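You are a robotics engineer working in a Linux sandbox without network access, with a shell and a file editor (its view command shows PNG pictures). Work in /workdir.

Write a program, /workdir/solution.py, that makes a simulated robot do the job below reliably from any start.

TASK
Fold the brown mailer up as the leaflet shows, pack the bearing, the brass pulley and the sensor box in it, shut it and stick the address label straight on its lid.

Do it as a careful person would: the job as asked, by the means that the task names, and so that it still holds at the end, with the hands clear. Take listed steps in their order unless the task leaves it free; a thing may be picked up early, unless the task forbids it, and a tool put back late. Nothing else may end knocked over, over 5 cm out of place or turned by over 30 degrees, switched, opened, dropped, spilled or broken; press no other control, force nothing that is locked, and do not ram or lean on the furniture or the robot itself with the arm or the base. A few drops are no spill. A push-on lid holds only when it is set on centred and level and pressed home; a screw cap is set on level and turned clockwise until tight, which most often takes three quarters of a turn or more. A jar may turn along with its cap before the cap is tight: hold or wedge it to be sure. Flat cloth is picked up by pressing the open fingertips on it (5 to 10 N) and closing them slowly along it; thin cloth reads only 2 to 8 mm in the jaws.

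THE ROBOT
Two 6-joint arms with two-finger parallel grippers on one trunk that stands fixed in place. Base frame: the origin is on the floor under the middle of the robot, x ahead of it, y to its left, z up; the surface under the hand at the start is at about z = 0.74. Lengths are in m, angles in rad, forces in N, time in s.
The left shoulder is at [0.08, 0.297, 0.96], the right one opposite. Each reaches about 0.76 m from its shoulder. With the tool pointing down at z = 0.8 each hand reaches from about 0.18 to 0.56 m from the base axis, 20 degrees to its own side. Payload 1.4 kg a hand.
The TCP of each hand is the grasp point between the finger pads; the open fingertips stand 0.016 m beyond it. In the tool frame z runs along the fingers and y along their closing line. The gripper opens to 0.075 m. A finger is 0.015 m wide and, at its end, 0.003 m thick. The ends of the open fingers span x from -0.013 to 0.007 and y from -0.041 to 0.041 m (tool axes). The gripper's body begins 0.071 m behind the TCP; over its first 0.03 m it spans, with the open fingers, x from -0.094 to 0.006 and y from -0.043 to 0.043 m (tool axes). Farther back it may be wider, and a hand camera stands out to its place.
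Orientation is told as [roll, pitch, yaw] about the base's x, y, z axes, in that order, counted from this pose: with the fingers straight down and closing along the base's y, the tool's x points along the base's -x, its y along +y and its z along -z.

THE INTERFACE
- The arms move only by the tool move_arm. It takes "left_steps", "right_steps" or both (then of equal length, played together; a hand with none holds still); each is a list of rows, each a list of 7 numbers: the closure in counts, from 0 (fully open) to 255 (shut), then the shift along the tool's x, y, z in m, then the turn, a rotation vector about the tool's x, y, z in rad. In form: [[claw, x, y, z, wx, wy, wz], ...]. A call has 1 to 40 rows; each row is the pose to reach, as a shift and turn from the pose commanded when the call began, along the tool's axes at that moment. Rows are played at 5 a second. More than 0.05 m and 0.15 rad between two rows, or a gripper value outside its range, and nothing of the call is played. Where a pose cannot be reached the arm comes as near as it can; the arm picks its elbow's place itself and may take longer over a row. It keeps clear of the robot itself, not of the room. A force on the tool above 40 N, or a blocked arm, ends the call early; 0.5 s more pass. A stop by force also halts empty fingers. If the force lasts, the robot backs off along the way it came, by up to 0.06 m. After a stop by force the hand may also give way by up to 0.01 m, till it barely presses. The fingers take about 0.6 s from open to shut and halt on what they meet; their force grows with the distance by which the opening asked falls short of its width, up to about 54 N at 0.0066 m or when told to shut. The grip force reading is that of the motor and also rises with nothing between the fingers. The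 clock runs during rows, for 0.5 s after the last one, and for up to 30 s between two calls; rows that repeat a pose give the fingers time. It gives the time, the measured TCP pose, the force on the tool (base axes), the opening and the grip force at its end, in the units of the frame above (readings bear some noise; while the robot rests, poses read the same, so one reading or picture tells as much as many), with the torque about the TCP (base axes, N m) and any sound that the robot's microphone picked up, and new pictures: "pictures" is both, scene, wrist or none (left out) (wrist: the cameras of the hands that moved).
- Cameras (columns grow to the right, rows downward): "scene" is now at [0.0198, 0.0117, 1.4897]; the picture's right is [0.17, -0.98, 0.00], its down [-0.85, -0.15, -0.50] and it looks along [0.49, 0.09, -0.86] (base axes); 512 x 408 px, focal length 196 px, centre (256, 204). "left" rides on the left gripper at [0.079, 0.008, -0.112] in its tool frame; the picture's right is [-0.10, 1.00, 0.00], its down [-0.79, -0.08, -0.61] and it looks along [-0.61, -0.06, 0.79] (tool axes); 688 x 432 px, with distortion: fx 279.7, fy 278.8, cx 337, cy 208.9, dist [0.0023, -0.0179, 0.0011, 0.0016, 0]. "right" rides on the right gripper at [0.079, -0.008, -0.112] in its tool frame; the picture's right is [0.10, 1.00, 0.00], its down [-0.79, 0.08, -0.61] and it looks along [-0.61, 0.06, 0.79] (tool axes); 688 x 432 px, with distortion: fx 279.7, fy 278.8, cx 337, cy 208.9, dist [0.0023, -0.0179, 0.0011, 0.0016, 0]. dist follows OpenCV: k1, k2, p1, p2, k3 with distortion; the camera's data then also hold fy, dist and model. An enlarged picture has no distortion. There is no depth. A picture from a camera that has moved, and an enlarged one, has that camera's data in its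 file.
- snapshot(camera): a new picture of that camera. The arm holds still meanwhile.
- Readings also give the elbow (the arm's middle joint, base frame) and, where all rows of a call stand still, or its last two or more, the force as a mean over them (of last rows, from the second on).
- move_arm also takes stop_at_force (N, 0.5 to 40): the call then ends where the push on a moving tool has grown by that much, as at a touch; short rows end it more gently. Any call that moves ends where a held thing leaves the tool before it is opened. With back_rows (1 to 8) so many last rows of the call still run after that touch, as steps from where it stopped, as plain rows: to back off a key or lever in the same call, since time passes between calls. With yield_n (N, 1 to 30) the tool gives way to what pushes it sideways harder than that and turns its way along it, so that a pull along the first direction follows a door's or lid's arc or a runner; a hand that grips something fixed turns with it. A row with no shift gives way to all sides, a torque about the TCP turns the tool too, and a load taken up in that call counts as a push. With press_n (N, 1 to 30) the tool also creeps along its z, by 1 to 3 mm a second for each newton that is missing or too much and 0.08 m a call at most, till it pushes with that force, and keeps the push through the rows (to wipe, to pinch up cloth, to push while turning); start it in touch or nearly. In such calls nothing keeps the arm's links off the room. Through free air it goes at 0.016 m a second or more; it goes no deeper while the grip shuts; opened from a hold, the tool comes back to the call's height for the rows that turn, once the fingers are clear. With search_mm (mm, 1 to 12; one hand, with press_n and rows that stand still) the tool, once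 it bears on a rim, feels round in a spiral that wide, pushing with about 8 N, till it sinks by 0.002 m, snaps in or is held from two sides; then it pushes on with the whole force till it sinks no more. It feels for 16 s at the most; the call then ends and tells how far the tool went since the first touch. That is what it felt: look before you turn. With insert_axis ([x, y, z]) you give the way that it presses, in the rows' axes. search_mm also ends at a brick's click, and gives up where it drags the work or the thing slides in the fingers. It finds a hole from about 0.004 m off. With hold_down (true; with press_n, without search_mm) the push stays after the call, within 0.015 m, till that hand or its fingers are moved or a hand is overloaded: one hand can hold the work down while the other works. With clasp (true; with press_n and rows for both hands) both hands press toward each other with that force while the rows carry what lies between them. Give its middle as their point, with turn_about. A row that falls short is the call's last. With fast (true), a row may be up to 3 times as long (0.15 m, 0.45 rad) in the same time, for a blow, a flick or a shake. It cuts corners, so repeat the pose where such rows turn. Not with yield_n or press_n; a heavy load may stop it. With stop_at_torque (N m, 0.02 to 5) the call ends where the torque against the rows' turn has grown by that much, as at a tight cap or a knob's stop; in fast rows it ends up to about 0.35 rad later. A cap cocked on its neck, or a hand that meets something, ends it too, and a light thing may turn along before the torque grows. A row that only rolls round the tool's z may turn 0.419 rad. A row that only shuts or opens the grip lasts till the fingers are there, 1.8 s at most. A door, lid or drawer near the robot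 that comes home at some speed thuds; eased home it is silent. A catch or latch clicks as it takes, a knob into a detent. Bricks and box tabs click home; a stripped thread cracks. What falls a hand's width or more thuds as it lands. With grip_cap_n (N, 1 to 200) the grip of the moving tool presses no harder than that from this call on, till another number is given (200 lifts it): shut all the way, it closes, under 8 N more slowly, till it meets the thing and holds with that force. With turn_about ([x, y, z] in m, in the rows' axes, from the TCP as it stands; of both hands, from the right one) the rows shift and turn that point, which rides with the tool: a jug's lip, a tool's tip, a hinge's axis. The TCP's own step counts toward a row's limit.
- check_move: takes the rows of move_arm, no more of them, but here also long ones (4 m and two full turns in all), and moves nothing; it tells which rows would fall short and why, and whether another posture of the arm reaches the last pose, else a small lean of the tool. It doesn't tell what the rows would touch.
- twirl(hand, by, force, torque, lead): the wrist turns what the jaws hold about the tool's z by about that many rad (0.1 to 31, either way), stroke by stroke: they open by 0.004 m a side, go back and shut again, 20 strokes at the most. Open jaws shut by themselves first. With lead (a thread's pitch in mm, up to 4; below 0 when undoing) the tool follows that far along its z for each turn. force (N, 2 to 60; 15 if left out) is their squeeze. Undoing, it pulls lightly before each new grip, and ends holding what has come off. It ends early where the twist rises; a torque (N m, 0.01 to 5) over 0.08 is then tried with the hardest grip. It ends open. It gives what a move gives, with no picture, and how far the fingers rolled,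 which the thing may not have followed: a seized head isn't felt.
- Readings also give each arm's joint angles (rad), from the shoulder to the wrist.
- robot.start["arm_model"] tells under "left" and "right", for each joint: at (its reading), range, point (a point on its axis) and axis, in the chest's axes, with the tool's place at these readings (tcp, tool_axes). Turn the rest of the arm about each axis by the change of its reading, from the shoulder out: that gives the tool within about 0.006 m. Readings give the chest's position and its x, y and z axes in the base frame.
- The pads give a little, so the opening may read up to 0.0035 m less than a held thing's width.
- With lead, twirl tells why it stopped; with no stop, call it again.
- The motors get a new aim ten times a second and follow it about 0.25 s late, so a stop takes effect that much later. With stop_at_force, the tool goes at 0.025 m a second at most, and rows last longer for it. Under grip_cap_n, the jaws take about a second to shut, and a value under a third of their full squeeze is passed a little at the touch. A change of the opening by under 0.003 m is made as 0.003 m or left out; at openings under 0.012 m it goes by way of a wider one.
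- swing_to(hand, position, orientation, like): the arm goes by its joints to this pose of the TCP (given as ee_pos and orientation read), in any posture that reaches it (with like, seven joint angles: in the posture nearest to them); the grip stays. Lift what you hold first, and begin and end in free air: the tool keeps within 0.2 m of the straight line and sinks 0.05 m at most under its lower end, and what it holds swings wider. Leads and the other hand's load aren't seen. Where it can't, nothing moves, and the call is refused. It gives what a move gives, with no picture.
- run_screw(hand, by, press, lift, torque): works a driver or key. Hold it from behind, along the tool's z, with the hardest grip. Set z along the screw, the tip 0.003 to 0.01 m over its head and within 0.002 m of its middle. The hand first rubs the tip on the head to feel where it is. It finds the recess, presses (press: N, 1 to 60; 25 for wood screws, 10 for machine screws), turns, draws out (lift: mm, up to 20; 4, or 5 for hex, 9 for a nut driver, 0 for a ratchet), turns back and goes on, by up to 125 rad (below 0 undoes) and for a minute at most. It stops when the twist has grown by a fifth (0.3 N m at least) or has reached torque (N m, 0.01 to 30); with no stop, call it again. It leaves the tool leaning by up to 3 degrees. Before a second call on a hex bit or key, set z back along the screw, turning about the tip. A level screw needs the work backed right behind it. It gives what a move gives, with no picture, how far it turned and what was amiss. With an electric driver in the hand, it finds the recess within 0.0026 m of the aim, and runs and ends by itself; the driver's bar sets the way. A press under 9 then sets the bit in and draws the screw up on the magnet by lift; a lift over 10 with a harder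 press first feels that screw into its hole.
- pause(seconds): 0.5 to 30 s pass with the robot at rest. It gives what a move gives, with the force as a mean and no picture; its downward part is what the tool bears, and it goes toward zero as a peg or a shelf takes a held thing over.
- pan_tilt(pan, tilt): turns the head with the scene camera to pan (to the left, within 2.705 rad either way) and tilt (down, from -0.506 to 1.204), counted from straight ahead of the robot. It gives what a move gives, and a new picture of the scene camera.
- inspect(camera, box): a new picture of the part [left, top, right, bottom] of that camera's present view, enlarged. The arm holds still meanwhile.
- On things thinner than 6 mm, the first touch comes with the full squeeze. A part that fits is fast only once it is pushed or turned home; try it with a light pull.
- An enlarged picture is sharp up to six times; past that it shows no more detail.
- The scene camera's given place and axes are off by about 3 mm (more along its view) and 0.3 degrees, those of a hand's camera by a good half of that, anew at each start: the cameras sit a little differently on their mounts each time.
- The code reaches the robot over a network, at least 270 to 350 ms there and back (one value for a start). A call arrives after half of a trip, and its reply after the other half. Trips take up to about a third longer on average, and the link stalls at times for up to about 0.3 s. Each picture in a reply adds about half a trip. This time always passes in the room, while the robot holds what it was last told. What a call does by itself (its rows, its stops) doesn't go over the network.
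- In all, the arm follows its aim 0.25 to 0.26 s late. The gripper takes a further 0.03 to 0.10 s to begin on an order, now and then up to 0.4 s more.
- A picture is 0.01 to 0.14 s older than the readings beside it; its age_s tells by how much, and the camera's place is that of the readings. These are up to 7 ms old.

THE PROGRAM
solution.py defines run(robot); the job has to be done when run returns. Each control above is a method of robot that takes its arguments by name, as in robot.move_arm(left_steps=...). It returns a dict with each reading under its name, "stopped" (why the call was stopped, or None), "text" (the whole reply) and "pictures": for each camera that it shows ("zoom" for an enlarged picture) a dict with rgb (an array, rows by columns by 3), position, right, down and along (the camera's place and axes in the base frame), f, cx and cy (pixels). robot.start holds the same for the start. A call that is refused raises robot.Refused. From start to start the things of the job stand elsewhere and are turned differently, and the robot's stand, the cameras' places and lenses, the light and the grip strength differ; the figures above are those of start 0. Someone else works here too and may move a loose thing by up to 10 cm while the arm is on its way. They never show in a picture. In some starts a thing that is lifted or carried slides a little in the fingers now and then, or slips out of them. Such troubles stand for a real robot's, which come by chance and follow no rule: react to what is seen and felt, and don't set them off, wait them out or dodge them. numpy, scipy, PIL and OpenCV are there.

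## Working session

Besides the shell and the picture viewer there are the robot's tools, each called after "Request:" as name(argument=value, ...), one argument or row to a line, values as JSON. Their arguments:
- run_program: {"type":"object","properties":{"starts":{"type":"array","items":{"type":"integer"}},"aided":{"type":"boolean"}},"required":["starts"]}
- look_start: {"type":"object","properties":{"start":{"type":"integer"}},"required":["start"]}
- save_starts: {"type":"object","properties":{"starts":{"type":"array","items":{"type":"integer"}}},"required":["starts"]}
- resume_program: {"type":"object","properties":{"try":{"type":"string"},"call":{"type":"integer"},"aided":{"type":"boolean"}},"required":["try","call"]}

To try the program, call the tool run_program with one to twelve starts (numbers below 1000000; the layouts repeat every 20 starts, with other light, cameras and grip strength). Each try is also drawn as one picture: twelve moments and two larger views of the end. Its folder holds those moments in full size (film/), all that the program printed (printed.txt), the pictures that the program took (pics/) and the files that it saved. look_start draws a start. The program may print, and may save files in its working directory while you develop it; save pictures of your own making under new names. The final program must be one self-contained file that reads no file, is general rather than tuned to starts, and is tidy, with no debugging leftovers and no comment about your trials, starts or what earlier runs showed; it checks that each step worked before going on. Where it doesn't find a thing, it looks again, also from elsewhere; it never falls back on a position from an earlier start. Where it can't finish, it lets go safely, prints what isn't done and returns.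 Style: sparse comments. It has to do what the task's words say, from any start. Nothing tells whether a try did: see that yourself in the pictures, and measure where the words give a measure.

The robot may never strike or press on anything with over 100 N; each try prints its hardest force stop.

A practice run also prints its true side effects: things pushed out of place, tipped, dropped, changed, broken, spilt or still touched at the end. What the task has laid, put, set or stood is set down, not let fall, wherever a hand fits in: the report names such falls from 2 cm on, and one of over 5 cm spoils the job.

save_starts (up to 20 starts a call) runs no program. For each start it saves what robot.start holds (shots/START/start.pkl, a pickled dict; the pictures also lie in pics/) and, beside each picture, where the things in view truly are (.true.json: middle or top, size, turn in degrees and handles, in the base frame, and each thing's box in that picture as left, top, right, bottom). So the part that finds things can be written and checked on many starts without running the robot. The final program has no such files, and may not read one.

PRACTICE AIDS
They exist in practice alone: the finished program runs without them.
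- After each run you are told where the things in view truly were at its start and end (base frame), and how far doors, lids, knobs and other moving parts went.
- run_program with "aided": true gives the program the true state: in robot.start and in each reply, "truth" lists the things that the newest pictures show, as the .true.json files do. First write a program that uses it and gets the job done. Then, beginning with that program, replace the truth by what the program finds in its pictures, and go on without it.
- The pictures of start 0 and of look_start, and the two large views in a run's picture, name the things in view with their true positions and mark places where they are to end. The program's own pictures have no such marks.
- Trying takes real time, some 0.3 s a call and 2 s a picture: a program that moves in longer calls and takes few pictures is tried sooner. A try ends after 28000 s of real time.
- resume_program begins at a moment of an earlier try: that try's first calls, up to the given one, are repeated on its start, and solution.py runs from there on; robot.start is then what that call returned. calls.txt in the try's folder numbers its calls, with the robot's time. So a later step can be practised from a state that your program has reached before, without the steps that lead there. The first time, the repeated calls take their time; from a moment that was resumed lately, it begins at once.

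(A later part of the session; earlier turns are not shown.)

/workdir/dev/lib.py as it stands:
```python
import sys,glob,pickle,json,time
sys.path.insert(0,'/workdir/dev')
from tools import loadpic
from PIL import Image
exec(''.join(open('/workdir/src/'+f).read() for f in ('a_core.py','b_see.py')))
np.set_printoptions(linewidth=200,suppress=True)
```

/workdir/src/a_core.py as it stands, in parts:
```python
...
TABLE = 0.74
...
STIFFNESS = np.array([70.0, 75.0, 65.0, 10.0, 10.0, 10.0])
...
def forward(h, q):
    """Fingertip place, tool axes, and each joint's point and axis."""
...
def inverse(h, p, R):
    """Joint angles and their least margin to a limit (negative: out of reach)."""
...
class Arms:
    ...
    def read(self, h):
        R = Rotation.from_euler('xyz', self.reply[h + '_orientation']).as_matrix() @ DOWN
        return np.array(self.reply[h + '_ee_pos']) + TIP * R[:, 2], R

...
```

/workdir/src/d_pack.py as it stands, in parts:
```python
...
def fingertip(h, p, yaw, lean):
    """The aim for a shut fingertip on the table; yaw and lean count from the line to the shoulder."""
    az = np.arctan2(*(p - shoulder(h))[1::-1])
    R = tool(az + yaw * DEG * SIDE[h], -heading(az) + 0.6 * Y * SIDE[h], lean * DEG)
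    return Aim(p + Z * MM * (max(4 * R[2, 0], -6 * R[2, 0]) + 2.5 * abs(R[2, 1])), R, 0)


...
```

Request:
run_program(
  starts=[22,25,37],
  aided=true,
)

```text
start 22: the program ran to its end; ended at 293 s after 106 calls; force stops 11, the hardest at 40 N; side effects: spares box on the floor; spares box left dust is still touched; spares box left back ear is still touched; picture: runs/084_start22/film.png
truly, at the start (base frame, m): brown mailer middle [0.414, 0.085, 0.741], turned 118.0 degrees; bearing middle [0.618, 0.146, 0.749], turned 36.0 degrees; brown mailer inside top [0.41, 0.083, 0.743], turned 118.0 degrees; brass pulley middle [0.481, 0.241, 0.753], turned -58.0 degrees; sensor box middle [0.449, 0.343, 0.753], turned 84.0 degrees; address label middle [0.565, -0.356, 0.815], turned -106.0 degrees; brown mailer left lid wing middle [0.323, -0.074, 0.741], turned to 0.0 degrees (shut 90.0, open 0.0); brown mailer tuck flap middle [0.214, -0.024, 0.741], turned to -0.0 degrees (shut 90.0, open 0.0); brown mailer lid middle [0.278, 0.011, 0.741], turned to -0.0 degrees (shut 90.0, open 0.0); brown mailer left back ear middle [0.398, -0.046, 0.741], turned to 0.0 degrees (shut 90.0, open 0.0); brown mailer back wall middle [0.345, 0.047, 0.741], turned to -0.0 degrees (shut 90.0, open 0.0); brown mailer right lid wing middle [0.232, 0.095, 0.741], turned to 0.0 degrees (shut 90.0, open 0.0); brown mailer left outer wall middle [0.469, -0.017, 0.741], turned to -0.0 degrees (shut 90.0, open 0.0); brown mailer right back ear middle [0.295, 0.142, 0.741], turned to 0.0 degrees (shut 90.0, open 0.0); brown mailer left wall top middle [0.483, -0.043, 0.741], turned to -0.0 degrees (shut 90.0, open 0.0); brown mailer left inner wall middle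 [0.497, -0.068, 0.741], turned to -0.0 degrees (shut 90.0, open 0.0)
truly, at the end (base frame, m): brown mailer middle [0.118, 0.257, 0.074], turned 24.0 degrees; bearing middle [0.336, 0.356, 0.749], turned 35.0 degrees; brass pulley middle [0.555, 0.293, 0.753], turned -68.0 degrees; sensor box middle [0.449, 0.343, 0.753], turned 84.0 degrees; address label middle [0.565, -0.356, 0.815], turned -106.0 degrees
truly, parts that move: brown mailer left lid wing turns from 90 (shut) to 0 (open) degrees: 0 at the start, 0 to 0.1 on the way, 0.1 at the end; brown mailer tuck flap turns from 90 (shut) to 0 (open) degrees: -0 at the start, -0 to 0.1 on the way, 0.1 at the end; brown mailer lid turns from 90 (shut) to 0 (open) degrees: -0 at the start, -0 to -0 on the way, -0 at the end; brown mailer left back ear turns from 90 (shut) to 0 (open) degrees: 0 at the start, 0 to 0.1 on the way, 0.1 at the end; brown mailer back wall turns from 90 (shut) to 0 (open) degrees: -0 at the start, -0 to -0 on the way, -0 at the end; brown mailer right lid wing turns from 90 (shut) to 0 (open) degrees: 0 at the start, 0 to 0 on the way, 0 at the end; brown mailer left outer wall turns from 90 (shut) to 0 (open) degrees: -0 at the start, -1.2 to -0 on the way, -1.2 at the end; brown mailer right back ear turns from 90 (shut) to 0 (open) degrees: 0 at the start, 0 to 0 on the way, 0 at the end

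start 25: the program ran to its end; ended at 268 s after 102 calls; force stops 0; side effects: none; picture: runs/084_start25/film.png
truly, at the start (base frame, m): brown mailer middle [0.458, -0.097, 0.741], turned -55.0 degrees; bearing middle [0.674, 0.143, 0.749], turned -14.0 degrees; brown mailer inside top [0.461, -0.095, 0.743], turned -55.0 degrees; brass pulley middle [0.557, 0.192, 0.753], turned 25.0 degrees; sensor box middle [0.469, 0.202, 0.753], turned -81.0 degrees; address label middle [0.599, -0.495, 0.815], turned -60.0 degrees; brown mailer front wall middle [0.394, -0.141, 0.741], turned to 0.0 degrees (shut 90.0, open 0.0); brown mailer right front ear middle [0.456, -0.229, 0.741], turned to -0.0 degrees (shut 90.0, open 0.0); brown mailer left front ear middle [0.334, -0.052, 0.741], turned to -0.0 degrees (shut 90.0, open 0.0); brown mailer right outer wall middle [0.523, -0.191, 0.741], turned to -0.0 degrees (shut 90.0, open 0.0); brown mailer right wall top middle [0.54, -0.216, 0.741], turned to -0.0 degrees (shut 90.0, open 0.0); brown mailer left outer wall middle [0.392, -0.002, 0.741], turned to -0.0 degrees (shut 90.0, open 0.0); brown mailer right inner wall middle [0.557, -0.24, 0.741], turned to -0.0 degrees (shut 90.0, open 0.0); brown mailer left wall top middle [0.375, 0.022, 0.741], turned to -0.0 degrees (shut 90.0, open 0.0); brown mailer back wall middle [0.522, -0.052, 0.741], turned to -0.0 degrees (shut 90.0, open 0.0); brown mailer left inner wall middle [0.359, 0.046, 0.741], turned to -0.0 degrees (shut 90.0, open 0.0)
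truly, at the end (base frame, m): brown mailer middle [0.381, 0.029, 0.742], turned -96.0 degrees; bearing middle [0.441, 0.272, 0.749], turned 52.0 degrees; brown mailer inside top [0.385, 0.028, 0.743], turned -96.0 degrees; brass pulley middle [0.389, 0.3, 0.753], turned 23.0 degrees; sensor box middle [0.51, 0.337, 0.753], turned 0.0 degrees; brown mailer left wall top middle [0.395, 0.173, 0.742], turned to 0.2 degrees (shut 90.0, open 0.0); brown mailer left outer wall middle [0.392, 0.143, 0.742], turned to -0.0 degrees (shut 90.0, open 0.0); brown mailer right back ear middle [0.447, -0.085, 0.742], turned to 0.1 degrees (shut 90.0, open 0.0); brown mailer left inner wall middle [0.398, 0.202, 0.742], turned to 0.0 degrees (shut 90.0, open 0.0); brown mailer left back ear middle [0.468, 0.128, 0.742], turned to 0.0 degrees (shut 90.0, open 0.0); brown mailer right wall top middle [0.367, -0.115, 0.742], turned to 0.3 degrees (shut 90.0, open 0.0); brown mailer right inner wall middle [0.364, -0.144, 0.742], turned to 0.0 degrees (shut 90.0, open 0.0); brown mailer right outer wall middle [0.37, -0.086, 0.742], turned to 0.0 degrees (shut 90.0, open 0.0); brown mailer right lid wing middle [0.526, -0.082, 0.742], turned to 0.0 degrees (shut 90.0, open 0.0); brown mailer left front ear middle [0.315, 0.143, 0.742], turned to 0.2 degrees (shut 90.0, open 0.0); brown mailer left lid wing middle [0.545, 0.109, 0.742], turned to 0.1 degrees (shut 90.0, open 0.0)
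truly, parts that move: brown mailer front wall turns from 90 (shut) to 0 (open) degrees: 0 at the start, 0 to 0 on the way, -0 at the end; brown mailer right front ear turns from 90 (shut) to 0 (open) degrees: -0 at the start, -0 to -0 on the way, 0 at the end; brown mailer left front ear turns from 90 (shut) to 0 (open) degrees: -0 at the start, -0 to 0.2 on the way, 0.2 at the end; brown mailer right outer wall turns from 90 (shut) to 0 (open) degrees: -0 at the start, -0 to 0.1 on the way, 0 at the end; brown mailer right wall top turns from 90 (shut) to 0 (open) degrees: -0 at the start, -0 to 0.3 on the way, 0.3 at the end; brown mailer left outer wall turns from 90 (shut) to 0 (open) degrees: -0 at the start, -0 to -0 on the way, -0 at the end; brown mailer right inner wall turns from 90 (shut) to 0 (open) degrees: -0 at the start, -0 to -0 on the way, 0 at the end; brown mailer left wall top turns from 90 (shut) to 0 (open) degrees: -0 at the start, -0 to 0.2 on the way, 0.2 at the end

start 37: the program ran to its end; ended at 209 s after 79 calls; force stops 0; side effects: none; picture: runs/084_start37/film.png
truly, at the start (base frame, m): brown mailer middle [0.459, -0.06, 0.741], turned -116.0 degrees; bearing middle [0.401, 0.122, 0.749], turned -140.0 degrees; brown mailer inside top [0.463, -0.061, 0.743], turned -116.0 degrees; brass pulley middle [0.635, 0.004, 0.753], turned -34.0 degrees; sensor box middle [0.509, 0.178, 0.753], turned -152.0 degrees; address label middle [0.421, -0.449, 0.815], turned -119.0 degrees; brown mailer right wall top middle [0.396, -0.19, 0.741], turned to -0.0 degrees (shut 90.0, open 0.0); brown mailer right inner wall middle [0.383, -0.216, 0.741], turned to -0.0 degrees (shut 90.0, open 0.0); brown mailer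 right outer wall middle [0.409, -0.163, 0.741], turned to -0.0 degrees (shut 90.0, open 0.0); brown mailer right front ear middle [0.344, -0.122, 0.741], turned to -0.0 degrees (shut 90.0, open 0.0); brown mailer right back ear middle [0.481, -0.19, 0.741], turned to 0.0 degrees (shut 90.0, open 0.0); brown mailer left front ear middle [0.438, 0.07, 0.741], turned to -0.0 degrees (shut 90.0, open 0.0); brown mailer front wall middle [0.39, -0.026, 0.741], turned to 0.0 degrees (shut 90.0, open 0.0); brown mailer back wall middle [0.53, -0.094, 0.741], turned to -0.0 degrees (shut 90.0, open 0.0); brown mailer right lid wing middle [0.557, -0.214, 0.741], turned to 0.0 degrees (shut 90.0, open 0.0); brown mailer left outer wall middle [0.51, 0.044, 0.741], turned to -0.0 degrees (shut 90.0, open 0.0)
truly, at the end (base frame, m): brown mailer middle [0.353, 0.021, 0.742], turned -90.0 degrees; bearing middle [0.365, 0.31, 0.749], turned -140.0 degrees; brown mailer inside top [0.357, 0.021, 0.743], turned -90.0 degrees; sensor box middle [0.504, 0.309, 0.753], turned 179.0 degrees; brown mailer left back ear middle [0.428, 0.129, 0.742], turned to 0.1 degrees (shut 90.0, open 0.0); brown mailer right back ear middle [0.43, -0.086, 0.742], turned to 0.1 degrees (shut 90.0, open 0.0); brown mailer left wall top middle [0.352, 0.166, 0.742], turned to 0.0 degrees (shut 90.0, open 0.0); brown mailer right wall top middle [0.354, -0.124, 0.742], turned to 0.0 degrees (shut 90.0, open 0.0); brown mailer left outer wall middle [0.352, 0.136, 0.742], turned to 0.0 degrees (shut 90.0, open 0.0); brown mailer right outer wall middle [0.353, -0.094, 0.742], turned to 0.0 degrees (shut 90.0, open 0.0); brown mailer left inner wall middle [0.351, 0.195, 0.742], turned to 0.0 degrees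 (shut 90.0, open 0.0); brown mailer right inner wall middle [0.354, -0.153, 0.742], turned to -0.0 degrees (shut 90.0, open 0.0); brown mailer left lid wing middle [0.507, 0.118, 0.742], turned to 0.0 degrees (shut 90.0, open 0.0); brown mailer right lid wing middle [0.509, -0.074, 0.742], turned to 0.0 degrees (shut 90.0, open 0.0); brown mailer back wall middle [0.431, 0.022, 0.742], turned to -0.0 degrees (shut 90.0, open 0.0); brown mailer left front ear middle [0.275, 0.128, 0.742], turned to 0.0 degrees (shut 90.0, open 0.0)
truly, parts that move: brown mailer right wall top turns from 90 (shut) to 0 (open) degrees: -0 at the start, -0 to -0 on the way, 0 at the end; brown mailer right inner wall turns from 90 (shut) to 0 (open) degrees: -0 at the start, -0 to -0 on the way, -0 at the end; brown mailer right outer wall turns from 90 (shut) to 0 (open) degrees: -0 at the start, -0 to -0 on the way, 0 at the end; brown mailer right front ear turns from 90 (shut) to 0 (open) degrees: -0 at the start, -0 to -0 on the way, 0 at the end; brown mailer right back ear turns from 90 (shut) to 0 (open) degrees: 0 at the start, 0 to 0.1 on the way, 0.1 at the end; brown mailer left front ear turns from 90 (shut) to 0 (open) degrees: -0 at the start, -0 to -0 on the way, 0 at the end; brown mailer front wall turns from 90 (shut) to 0 (open) degrees: 0 at the start, 0 to 0 on the way, 0 at the end; brown mailer back wall turns from 90 (shut) to 0 (open) degrees: -0 at the start, -0 to -0 on the way, -0 at the end
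```

```bash
cd /workdir; ./lg 084
```

```text
## 084_start22
 3 look (420 90 119) seen 0.88 err(6 5 0.5) | 
 5 bearing 0.90 (627 155) err(9 9) tilt 0 
 5 pulley 0.75 (487 249) err(6 8) tilt 0 
 5 sensor box 0.77 (454 351) err(5 8 1) tilt 0 
 5 label 0.90 (578 -352) err(13 4 1) tilt 0 
== survey: call 6 sim 19 real 47
cal [3, 3] [-0.9 -0.9 1.3 -3. -0.3 -2.3] [ 0.1 1.5 -2.2 -0.6 0.1 -2.6] [-1.9 0.6 -0.1]
== cal: call 9 sim 31 real 77
places {'walls': '355 30 -90', 'right': '405 30 -90', 'left': '405 -10 -90', 'lid': '410 15 -90'} pivot 396 30 leaflet 724 -76 -86 edges 204 624
== plan: call 9 sim 31 real 87
 11 pulley 0.30 (450 213) err(-94 -2) tilt 0 space 17 grip [ 0. 15. 0. 0.08]
 13 pulley 0.69 (552 224) err(8 9) tilt 0 
 15 pulley 0.65 (552 221) err(8 6) tilt 0 space 34 grip [ 0. 15. 0. 0.08]
 22 [67] lifted: l(-51 -181 58) e(-1 -2 2) g39 F(-1 2 -4)
 24 [71] parked [0.56 0.3 ] True: l(-115 -224 43) e(0 1 -2) g39 F(4 -6 -2)
 27 bearing 0.77 (627 152) err(9 6) tilt 0 space 23 grip [ 0. 42. 0. 0.08]
 34 [91] lifted: l(49 -215 59) e(0 0 1) g46 F(0 0 -3)
 36 [97] parked [0.34 0.36] True: l(-273 -64 48) e(-1 1 0) g46 F(0 0 0)
 39 bearing 0.92 (339 363) err(3 7) tilt 0 
 39 pulley 0.69 (563 303) err(8 10) tilt 0 
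 39 sensor box 0.77 (454 351) err(5 8 1) tilt 0 
== clear: call 40 sim 110 real 207
 42 look (420 90 119) seen 0.88 err(6 5 0.5) | 
 42 [112] cage 23 turn 95 of 151 [(array([-138., -58.]), (0, 34)), (array([-138., 58.]), (40, 34))]:
 45 [128] landed: l(152 -72 4) e(-1 0 1) g0 F(-4 3 5) r(-152 75 -2) e(0 3 -5) g0 F(0 -1 3)
 46 [130] seated: l(145 -62 4) e(7 -4 1) g0 F(3 -4 4) r(-136 54 1) e(2 -4 -2) g0 F(-1 2 1)
 47 [135] slid: l(-62 -78 2) e(8 1 -1) g0 F(4 -2 2) r(-26 -82 3) e(19 6 0) g0 F(-1 8 4)
 48 [136] trimmed: l(-66 -77 3) e(10 2 -1) g0 F(5 -2 -1) r(-28 -84 3) e(33 10 0) g0 F(1 3 3)
 51 look (318 135 -181) seen 0.76 err(7 4 0.8) | 
 51 [143] cage 21 turn 70 of 91 [(array([-138., -58.]), (0, 10)), (array([-79., 206.]), (80, 34))]:
 53 [155] landed: l(152 -72 0) e(0 0 -1) g0 F(-1 -1 4) r(-91 218 -4) e(4 1 -6) g0 F(0 -1 4)
 54 [157] seated: l(140 -54 1) e(2 4 0) g0 F(3 -3 12) r(-74 204 -3) e(5 -2 -5) g0 F(-1 -1 0)
!! stopped in row 13 (right hand): the force on the tool passed its limit at 40 N (the readin 12 of 22 []
!! stopped in row 13 (right hand): the force on the tool passed its limit at 40 N (the readin 12 of 16 []
!! stopped in row 9 (right hand): the force on the tool passed its limit at 40 N (the reading 8 of 9 []
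 57 [166] slid: l(54 -62 0) e(0 0 0) g0 F(-3 0 0) r(-256 107 1) e(0 0 0) g0 F(-2 -1 0)
 58 [168] trimmed: l(54 -62 0) e(0 0 0) g0 F(-2 0 1) r(-256 108 1) e(0 1 0) g0 F(-1 -1 1)
 61 look (275 83 -101) seen 0.07 err(54 -47 78.6) | 
 63 look (227 133 -179) seen 0.53 err(6 3 0.5) | 
 63 [175] cage 18 turn 70 of 89 [(array([-138., -58.]), (0, 10)), (array([-79., 206.]), (80, 34))]:
 67 [192] landed: l(151 -72 0) e(-1 0 -1) g0 F(-1 0 4) r(-94 221 -3) e(2 4 -5) g0 F(-1 -2 0)
 68 [194] seated: l(139 -56 0) e(1 2 -1) g0 F(3 -1 4) r(-70 205 -3) e(9 -1 -5) g0 F(-2 -1 0)
!! stopped in row 16 (right hand): the force on the tool passed its limit at 40 N (the readin 15 of 25 []
!! stopped in row 12 (right hand): the force on the tool passed its limit at 40 N (the readin 11 of 16 []
!! stopped in row 9 (right hand): the force on the tool passed its limit at 40 N (the reading 8 of 10 []
 71 [204] slid: l(143 -60 0) e(0 0 0) g0 F(-2 0 1) r(-341 117 1) e(0 0 0) g0 F(-3 0 -1)
 72 [205] trimmed: l(143 -60 0) e(0 0 0) g0 F(-2 -1 0) r(-341 117 1) e(0 1 0) g0 F(-1 0 1)
 75 look (250 80 -94) seen 0.12 err(38 -50 87.8) | 
 77 look (218 133 -181) seen 0.51 err(6 3 0.6) | 
 77 [212] cage 16 turn 70 of 91 [(array([-138., -58.]), (0, 10)), (array([-79., 206.]), (80, 34))]:
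 81 [228] landed: l(152 -71 0) e(-1 1 -1) g0 F(2 1 3) r(-93 220 -3) e(3 2 -5) g0 F(0 -1 2)
!! 4 of 5 ["rightn: row 1 (row 1: the arm would meet the robot's body; short by 0.005 m and 0.017 rad)"]
 82 [230] seated: l(150 -69 0) e(12 -11 -1) g0 F(2 -4 4) r(-90 218 -3) e(-11 12 -5) g0 F(-1 1 2)
!! stopped in row 15 (right hand): the force on the tool passed its limit at 40 N (the readin 14 of 25 []
!! stopped in row 18 (right hand): the force on the tool passed its limit at 40 N (the readin 17 of 21 []
!! stopped in row 8 (right hand): the force on the tool passed its limit at 40 N (the reading 7 of 8 []
 85 [240] slid: l(167 -60 1) e(0 0 0) g0 F(-4 0 1) r(-354 97 0) e(0 0 0) g0 F(-2 -2 -1)
 86 [242] trimmed: l(167 -60 1) e(0 0 0) g0 F(-1 0 0) r(-354 98 -1) e(0 1 -1) g0 F(-1 -1 -1)
 89 look (291 77 -108) seen 0.05 err(79 -53 73.6) | 
 91 look (218 133 -181) seen 0.51 err(6 3 0.6) | 
 91 [249] cage 16 turn 70 of 91 [(array([-138., -58.]), (0, 10)), (array([-79., 206.]), (80, 34))]:
 95 [266] landed: l(152 -73 0) e(0 -1 -1) g0 F(-1 1 4) r(-91 221 -4) e(4 3 -5) g0 F(0 1 1)
!! 4 of 5 ["rightn: row 1 (row 1: the arm would meet the robot's body; short by 0.005 m and 0.017 rad)"]
 96 [267] seated: l(149 -68 0) e(11 -10 -1) g0 F(5 -2 2) r(-90 219 -3) e(-11 13 -5) g0 F(-1 2 2)
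!! 24 of 25 ["rightn: row 1 (row 1: the arm would meet the robot's body; short by 0.009 m and 0.017 rad)"]
 97 [268] slid: l(150 -68 0) e(15 -4 -1) g0 F(-6 -3 6) r(-90 219 -3) e(272 137 -5) g0 F(1 2 3)
!! stopped in row 2 (right hand): the force on the tool passed its limit at 40 N (the reading 1 of 14 []
!! stopped in row 4 (right hand): the force on the tool passed its limit at 40 N (the reading 3 of 24 []
100 [277] trimmed: l(132 -61 0) e(9 -1 -1) g0 F(4 -1 2) r(-378 55 0) e(202 83 -2) g0 F(-1 0 2)
103 look (470 49 -120) seen 0.00 err(352 -208 -144.1) | 
105 look (115 -46 105) seen 0.00 err(-3 -303 81.0) | 
FAILED the flat mailer cannot be slid into place
## 084_start25
 3 look (463 -97 -55) seen 0.96 err(5 0 0.3) | 
 5 bearing 0.90 (679 145) err(5 2) tilt 0 
 5 pulley 0.76 (562 194) err(5 2) tilt 0 
 5 sensor box 0.79 (473 203) err(4 1 0) tilt 0 
 5 label 0.92 (609 -497) err(10 -2 -1) tilt 0 
== survey: call 6 sim 19 real 45
cal [3, 3] [-0.3 0.3 -0.2 -2.2 0.1 -3.3] [-0.1 0. -0.7 -1. -1. 0. ] [-5.1 1.4 -0.1]
== cal: call 9 sim 31 real 76
places {'walls': '395 30 -98', 'right': '405 30 -90', 'left': '405 -10 -90', 'lid': '410 15 -90'} pivot 436 24 leaflet 740 -84 -90 edges 298 516
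== plan: call 9 sim 31 real 87
 11 sensor box 0.86 (472 206) err(3 4 0) tilt 0 space 22 grip [-81. 15. 0. 0.08]
 17 [56] lifted: l(243 180 63) e(0 -1 1) g43 F(4 -4 -1)
 19 [62] parked [0.51 0.34] True: l(332 289 53) e(0 1 1) g43 F(0 -3 -1)
 23 pulley 0.34 (525 182) err(17 -1) tilt 0 space 22 grip [ 0. 15. 0. 0.08]
 25 pulley 0.77 (512 185) err(4 2) tilt 0 
 28 pulley 0.66 (511 183) err(3 0) tilt 0 space 58 grip [ 0. 15. 0. 0.08]
 34 [93] lifted: l(201 201 57) e(0 1 1) g39 F(-5 5 -2)
 36 [98] parked [0.39 0.3 ] True: l(370 167 45) e(2 0 0) g39 F(-2 1 -2)
 40 bearing 0.81 (676 142) err(2 -1) tilt 0 space 13 grip [ 0. 42. 0. 0.08]
 47 [120] lifted: l(70 315 57) e(0 0 -1) g43 F(5 -4 -1)
!! stopped in row 9 (left hand): the held thing left the tool; the commanded pose is now the 8 of 15 []
 49 [127] parked [0.39 0.42] False: l(463 241 50) e(-1 2 2) g0 F(0 0 2)
 52 bearing 0.94 (467 262) err(3 2) tilt 0 
 52 pulley 0.80 (391 302) err(2 2) tilt 0 
 52 sensor box 0.86 (513 339) err(3 2 0) tilt 0 
 54 bearing 0.91 (465 261) err(1 1) tilt 0 space 12 grip [345. 15. 0. 0.08]
 60 [153] lifted: l(292 209 56) e(0 0 1) g43 F(2 -3 -1)
!! stopped in row 6 (left hand): the held thing left the tool; the commanded pose is now the 5 of 11 []
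 63 [160] parked [0.39 0.42] False: l(466 235 45) e(0 -2 -1) g0 F(-1 1 0)
 66 bearing 0.94 (443 274) err(2 2) tilt 0 
 66 pulley 0.75 (391 302) err(2 2) tilt 0 
 66 sensor box 0.86 (513 339) err(3 2 0) tilt 0 
== clear: call 67 sim 171 real 286
 69 look (463 -97 -55) seen 0.96 err(5 0 0.3) | 
 69 [174] cage 27 turn -43 of -43 [(array([-138., 58.]), (0, 10)), (array([138., -58.]), (0, 10))]:
 72 [186] landed: l(152 73 -1) e(0 1 -3) g0 F(-1 1 4) r(153 -73 1) e(1 -1 0) g0 F(0 0 4)
 73 [188] seated: l(137 56 -1) e(-1 -2 -2) g0 F(3 0 3) r(134 -61 1) e(-4 -3 0) g0 F(2 -3 4)
 74 [193] slid: l(220 131 -3) e(15 -23 -4) g0 F(2 -3 4) r(-78 -104 5) e(3 15 4) g0 F(3 4 4)
 75 [194] trimmed: l(206 147 -3) e(14 -26 -4) g0 F(4 -4 4) r(-86 -109 6) e(-1 23 4) g0 F(2 2 3)
 78 look (381 19 -91) seen 0.96 err(3 0 0.6) | 
 78 [200] cage 27 turn -7 of -7 [(array([-138., -58.]), (0, 10)), (array([ 98., 109.]), (0, 10))]:
 81 [211] landed: l(155 -77 -4) e(3 -5 -5) g0 F(0 0 -1) r(117 115 3) e(0 0 1) g0 F(-1 1 4)
 82 [213] seated: l(145 -75 -5) e(7 -17 -6) g0 F(4 -5 1) r(101 107 3) e(3 -2 2) g0 F(4 -1 5)
 83 [215] slid: l(149 -73 -5) e(-6 -47 -6) g0 F(-4 -9 1) r(103 109 3) e(3 -1 2) g0 F(-2 4 3)
 84 [216] trimmed: l(149 -72 -5) e(-11 -83 -6) g0 F(-5 -14 2) r(103 108 3) e(5 -1 1) g0 F(1 -2 6)
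 87 look (380 19 -91) seen 0.95 err(3 -1 0.6) | 
 87 [223] cage 27 turn -7 of -7 [(array([-138., -58.]), (0, 10)), (array([ 98., 109.]), (0, 10))]:
 91 [235] landed: l(154 -76 -4) e(2 -4 -5) g0 F(1 -2 1) r(117 113 3) e(0 -1 2) g0 F(0 1 4)
 92 [237] seated: l(129 -47 1) e(-9 11 0) g0 F(1 -1 1) r(96 104 3) e(-2 -5 2) g0 F(4 -2 3)
 93 [239] slid: l(148 -12 1) e(-6 14 0) g0 F(-1 1 1) r(99 108 3) e(-1 -3 2) g0 F(1 -3 3)
 94 [240] trimmed: l(150 -13 2) e(-10 24 1) g0 F(-2 0 0) r(99 108 3) e(-1 -6 2) g0 F(0 -3 4)
 97 look (384 29 -95) seen 0.96 err(3 0 0.4) | 
== blank: call 98 sim 249 real 413
cal [6, 6] [-0.6 0. 0.6 -2.8 0. -3. ] [ 0.2 0.6 -0.8 -1.5 -1.2 0.4] [-6. -0.8 2.1]
== cal2: call 101 sim 262 real 441
## 084_start37
 3 look (462 -49 -116) seen 0.89 err(3 11 0.2) | 
 5 bearing 0.95 (403 131) err(2 9) tilt 0 
 5 pulley 0.83 (638 14) err(3 10) tilt 0 
 5 sensor box 0.90 (511 187) err(2 9 1) tilt 0 
 5 label 0.93 (423 -437) err(2 12 -0) tilt 0 
== survey: call 6 sim 19 real 44
cal [3, 3] [-0.1 -0.6 1.4 -1.6 0.4 0.3] [ 0.4 1.8 -2.9 2.6 -1.8 -1.5] [-0.5 8.9 0.1]
== cal: call 9 sim 31 real 74
places {'walls': '355 30 -90', 'right': '405 30 -90', 'left': '405 -10 -90', 'lid': '410 15 -90'} pivot 396 30 leaflet 736 -56 -86 edges 252 526
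== plan: call 9 sim 31 real 85
 12 sensor box 0.83 (511 189) err(2 11 1) tilt 0 space 53 grip [29. 15. 0. 0.08]
 17 [56] lifted: l(238 -60 63) e(1 0 1) g43 F(-1 -2 -2)
 19 [60] parked [0.5 0.32] True: l(352 -124 54) e(2 0 2) g43 F(0 2 0)
 22 bearing 0.94 (401 133) err(0 11) tilt 0 space 86 grip [ 0. 15. 0. 0.08]
 29 [81] lifted: l(139 -133 56) e(2 1 1) g46 F(-1 -3 -2)
 31 [86] parked [0.36 0.32] True: l(290 -251 45) e(1 0 0) g46 F(0 2 -1)
 35 pulley 0.66 (643 11) err(8 7) tilt 0 space 10 grip [330. 42. 0. 0.08]
!! stopped in row 5 (left hand): the held thing left the tool; the commanded pose is now the 4 of 5 []
 44 [111] lifted: l(132 143 61) e(-1 1 3) g0 F(0 5 0)
 47 pulley 0.80 (624 19) err(2 10) tilt 0 
 50 pulley 0.69 (627 17) err(5 8) tilt 0 space 20 grip [345. 42. 0. 0.08]
 57 [140] lifted: l(132 124 58) e(-1 0 0) g39 F(0 11 -2)
 59 [147] parked [0.44 0.44] True: l(435 -228 49) e(1 -1 1) g39 F(-2 -1 0)
 62 bearing 0.94 (367 319) err(2 9) tilt 0 
 62 pulley 0.86 (445 443) err(3 11) tilt 0 
 62 sensor box 0.90 (506 319) err(2 10 1) tilt 0 
== clear: call 63 sim 159 real 273
 65 look (458 -49 -113) seen 0.89 err(2 10 0.0) | 
 65 [162] cage 27 turn 23 of 23 [(array([-138., -58.]), (0, 10)), (array([ 98., 109.]), (0, 10))]:
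 68 [173] landed: l(152 -72 0) e(0 1 -1) g0 F(0 -5 5) r(118 112 -1) e(1 -2 -2) g0 F(-2 3 4)
 69 [175] seated: l(135 -57 1) e(-3 1 -1) g0 F(3 -5 4) r(96 106 -1) e(-2 -3 -2) g0 F(6 -2 2)
 70 [179] slid: l(132 -240 0) e(-5 -7 -1) g0 F(1 0 5) r(15 4 0) e(0 -8 -1) g0 F(2 -2 4)
 71 [180] trimmed: l(133 -239 -1) e(-8 -12 -2) g0 F(0 -3 3) r(13 9 0) e(-3 -10 -1) g0 F(3 -2 4)
 74 look (355 30 -89) seen 1.00 err(2 9 -0.0) | 
== blank: call 75 sim 189 real 320
cal [6, 6] [ 0.4 -0.8 1.6 -1.8 0.5 -0.2] [ 0.3 1.3 -1.3 1.9 -2.1 -1.8] [ 2.5 11.4 1.5]
== cal2: call 78 sim 203 real 350
```

```bash
cd /workdir; grep -n "" runs/084_start22/calls.txt | sed -n '54,58p' | cut -c1-300; cat > dev/t_jam.py <<'E'
from lib import *
exec(''.join(open('/workdir/src/'+f).read() for f in ('c_fold.py','d_pack.py')))
def C(h,a):
    p,_,pts,ax=forward(h,inverse(h,a.p,a.R)[0]); J=np.cross(ax,p-pts); return J.T@(J/STIFFNESS[:,None])*1000
for p in ((0.3,-0.1),(0.4,-0.07),(0.48,-0.05),(0.53,-0.03),(0.574,0.028)):
    o='%s'%(p,)
    for pose in ((0,-10),(0,0),(0,10),(0,22),(0,34),(80,0),(80,10),(80,34),(-80,10)):
        a=fingertip('right',np.array([*p,TABLE]),*pose); c=C('right',a); m=inverse('right',a.p,a.R)[1]
        o+=' | %s %.1f %.1f %.1f'%(pose,c[2,2],c[2,0],c[2,1]) if m>0.05 else ' | -'
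    print(o)
E
cd dev; python3 t_jam.py
```

```text
54:54 157.1 s move_arm
55:55 160.5 s move_arm
56:56 164.0 s move_arm
57:57 166.5 s move_arm
58:58 167.8 s move_arm
(0.3, -0.1) | (0, -10) 2.1 -0.3 -0.5 | (0, 0) 1.6 0.5 0.4 | (0, 10) 1.6 1.4 1.3 | (0, 22) 2.0 2.5 2.3 | (0, 34) 2.7 3.4 2.9 | (80, 0) 1.7 0.9 1.5 | (80, 10) 1.9 1.8 2.2 | (80, 34) 3.1 2.9 2.6 | (-80, 10) 1.9 2.5 1.7
(0.4, -0.07) | (0, -10) 3.1 -0.0 -0.2 | (0, 0) 2.7 0.9 0.6 | (0, 10) 2.7 1.9 1.4 | (0, 22) 3.1 3.0 2.3 | (0, 34) 3.9 4.0 2.9 | (80, 0) 2.8 1.4 1.6 | (80, 10) 3.1 2.4 2.3 | (80, 34) 4.5 3.7 2.8 | (-80, 10) 3.0 3.0 1.6
(0.48, -0.05) | - | - | (0, 10) 3.8 2.1 1.4 | (0, 22) 4.3 3.4 2.3 | (0, 34) 5.1 4.4 2.9 | (80, 0) 3.9 1.7 1.7 | (80, 10) 4.2 2.7 2.3 | (80, 34) 5.8 4.2 2.9 | (-80, 10) 4.1 3.4 1.6
(0.53, -0.03) | - | - | - | (0, 22) 5.2 3.5 2.3 | (0, 34) 6.0 4.5 2.9 | - | (80, 10) 5.1 2.8 2.3 | (80, 34) 6.8 4.4 3.0 | (-80, 10) 5.0 3.4 1.5
(0.574, 0.028) | - | - | - | - | (0, 34) 7.4 4.4 3.2 | - | - | (80, 34) 8.2 4.4 3.4 | -
```

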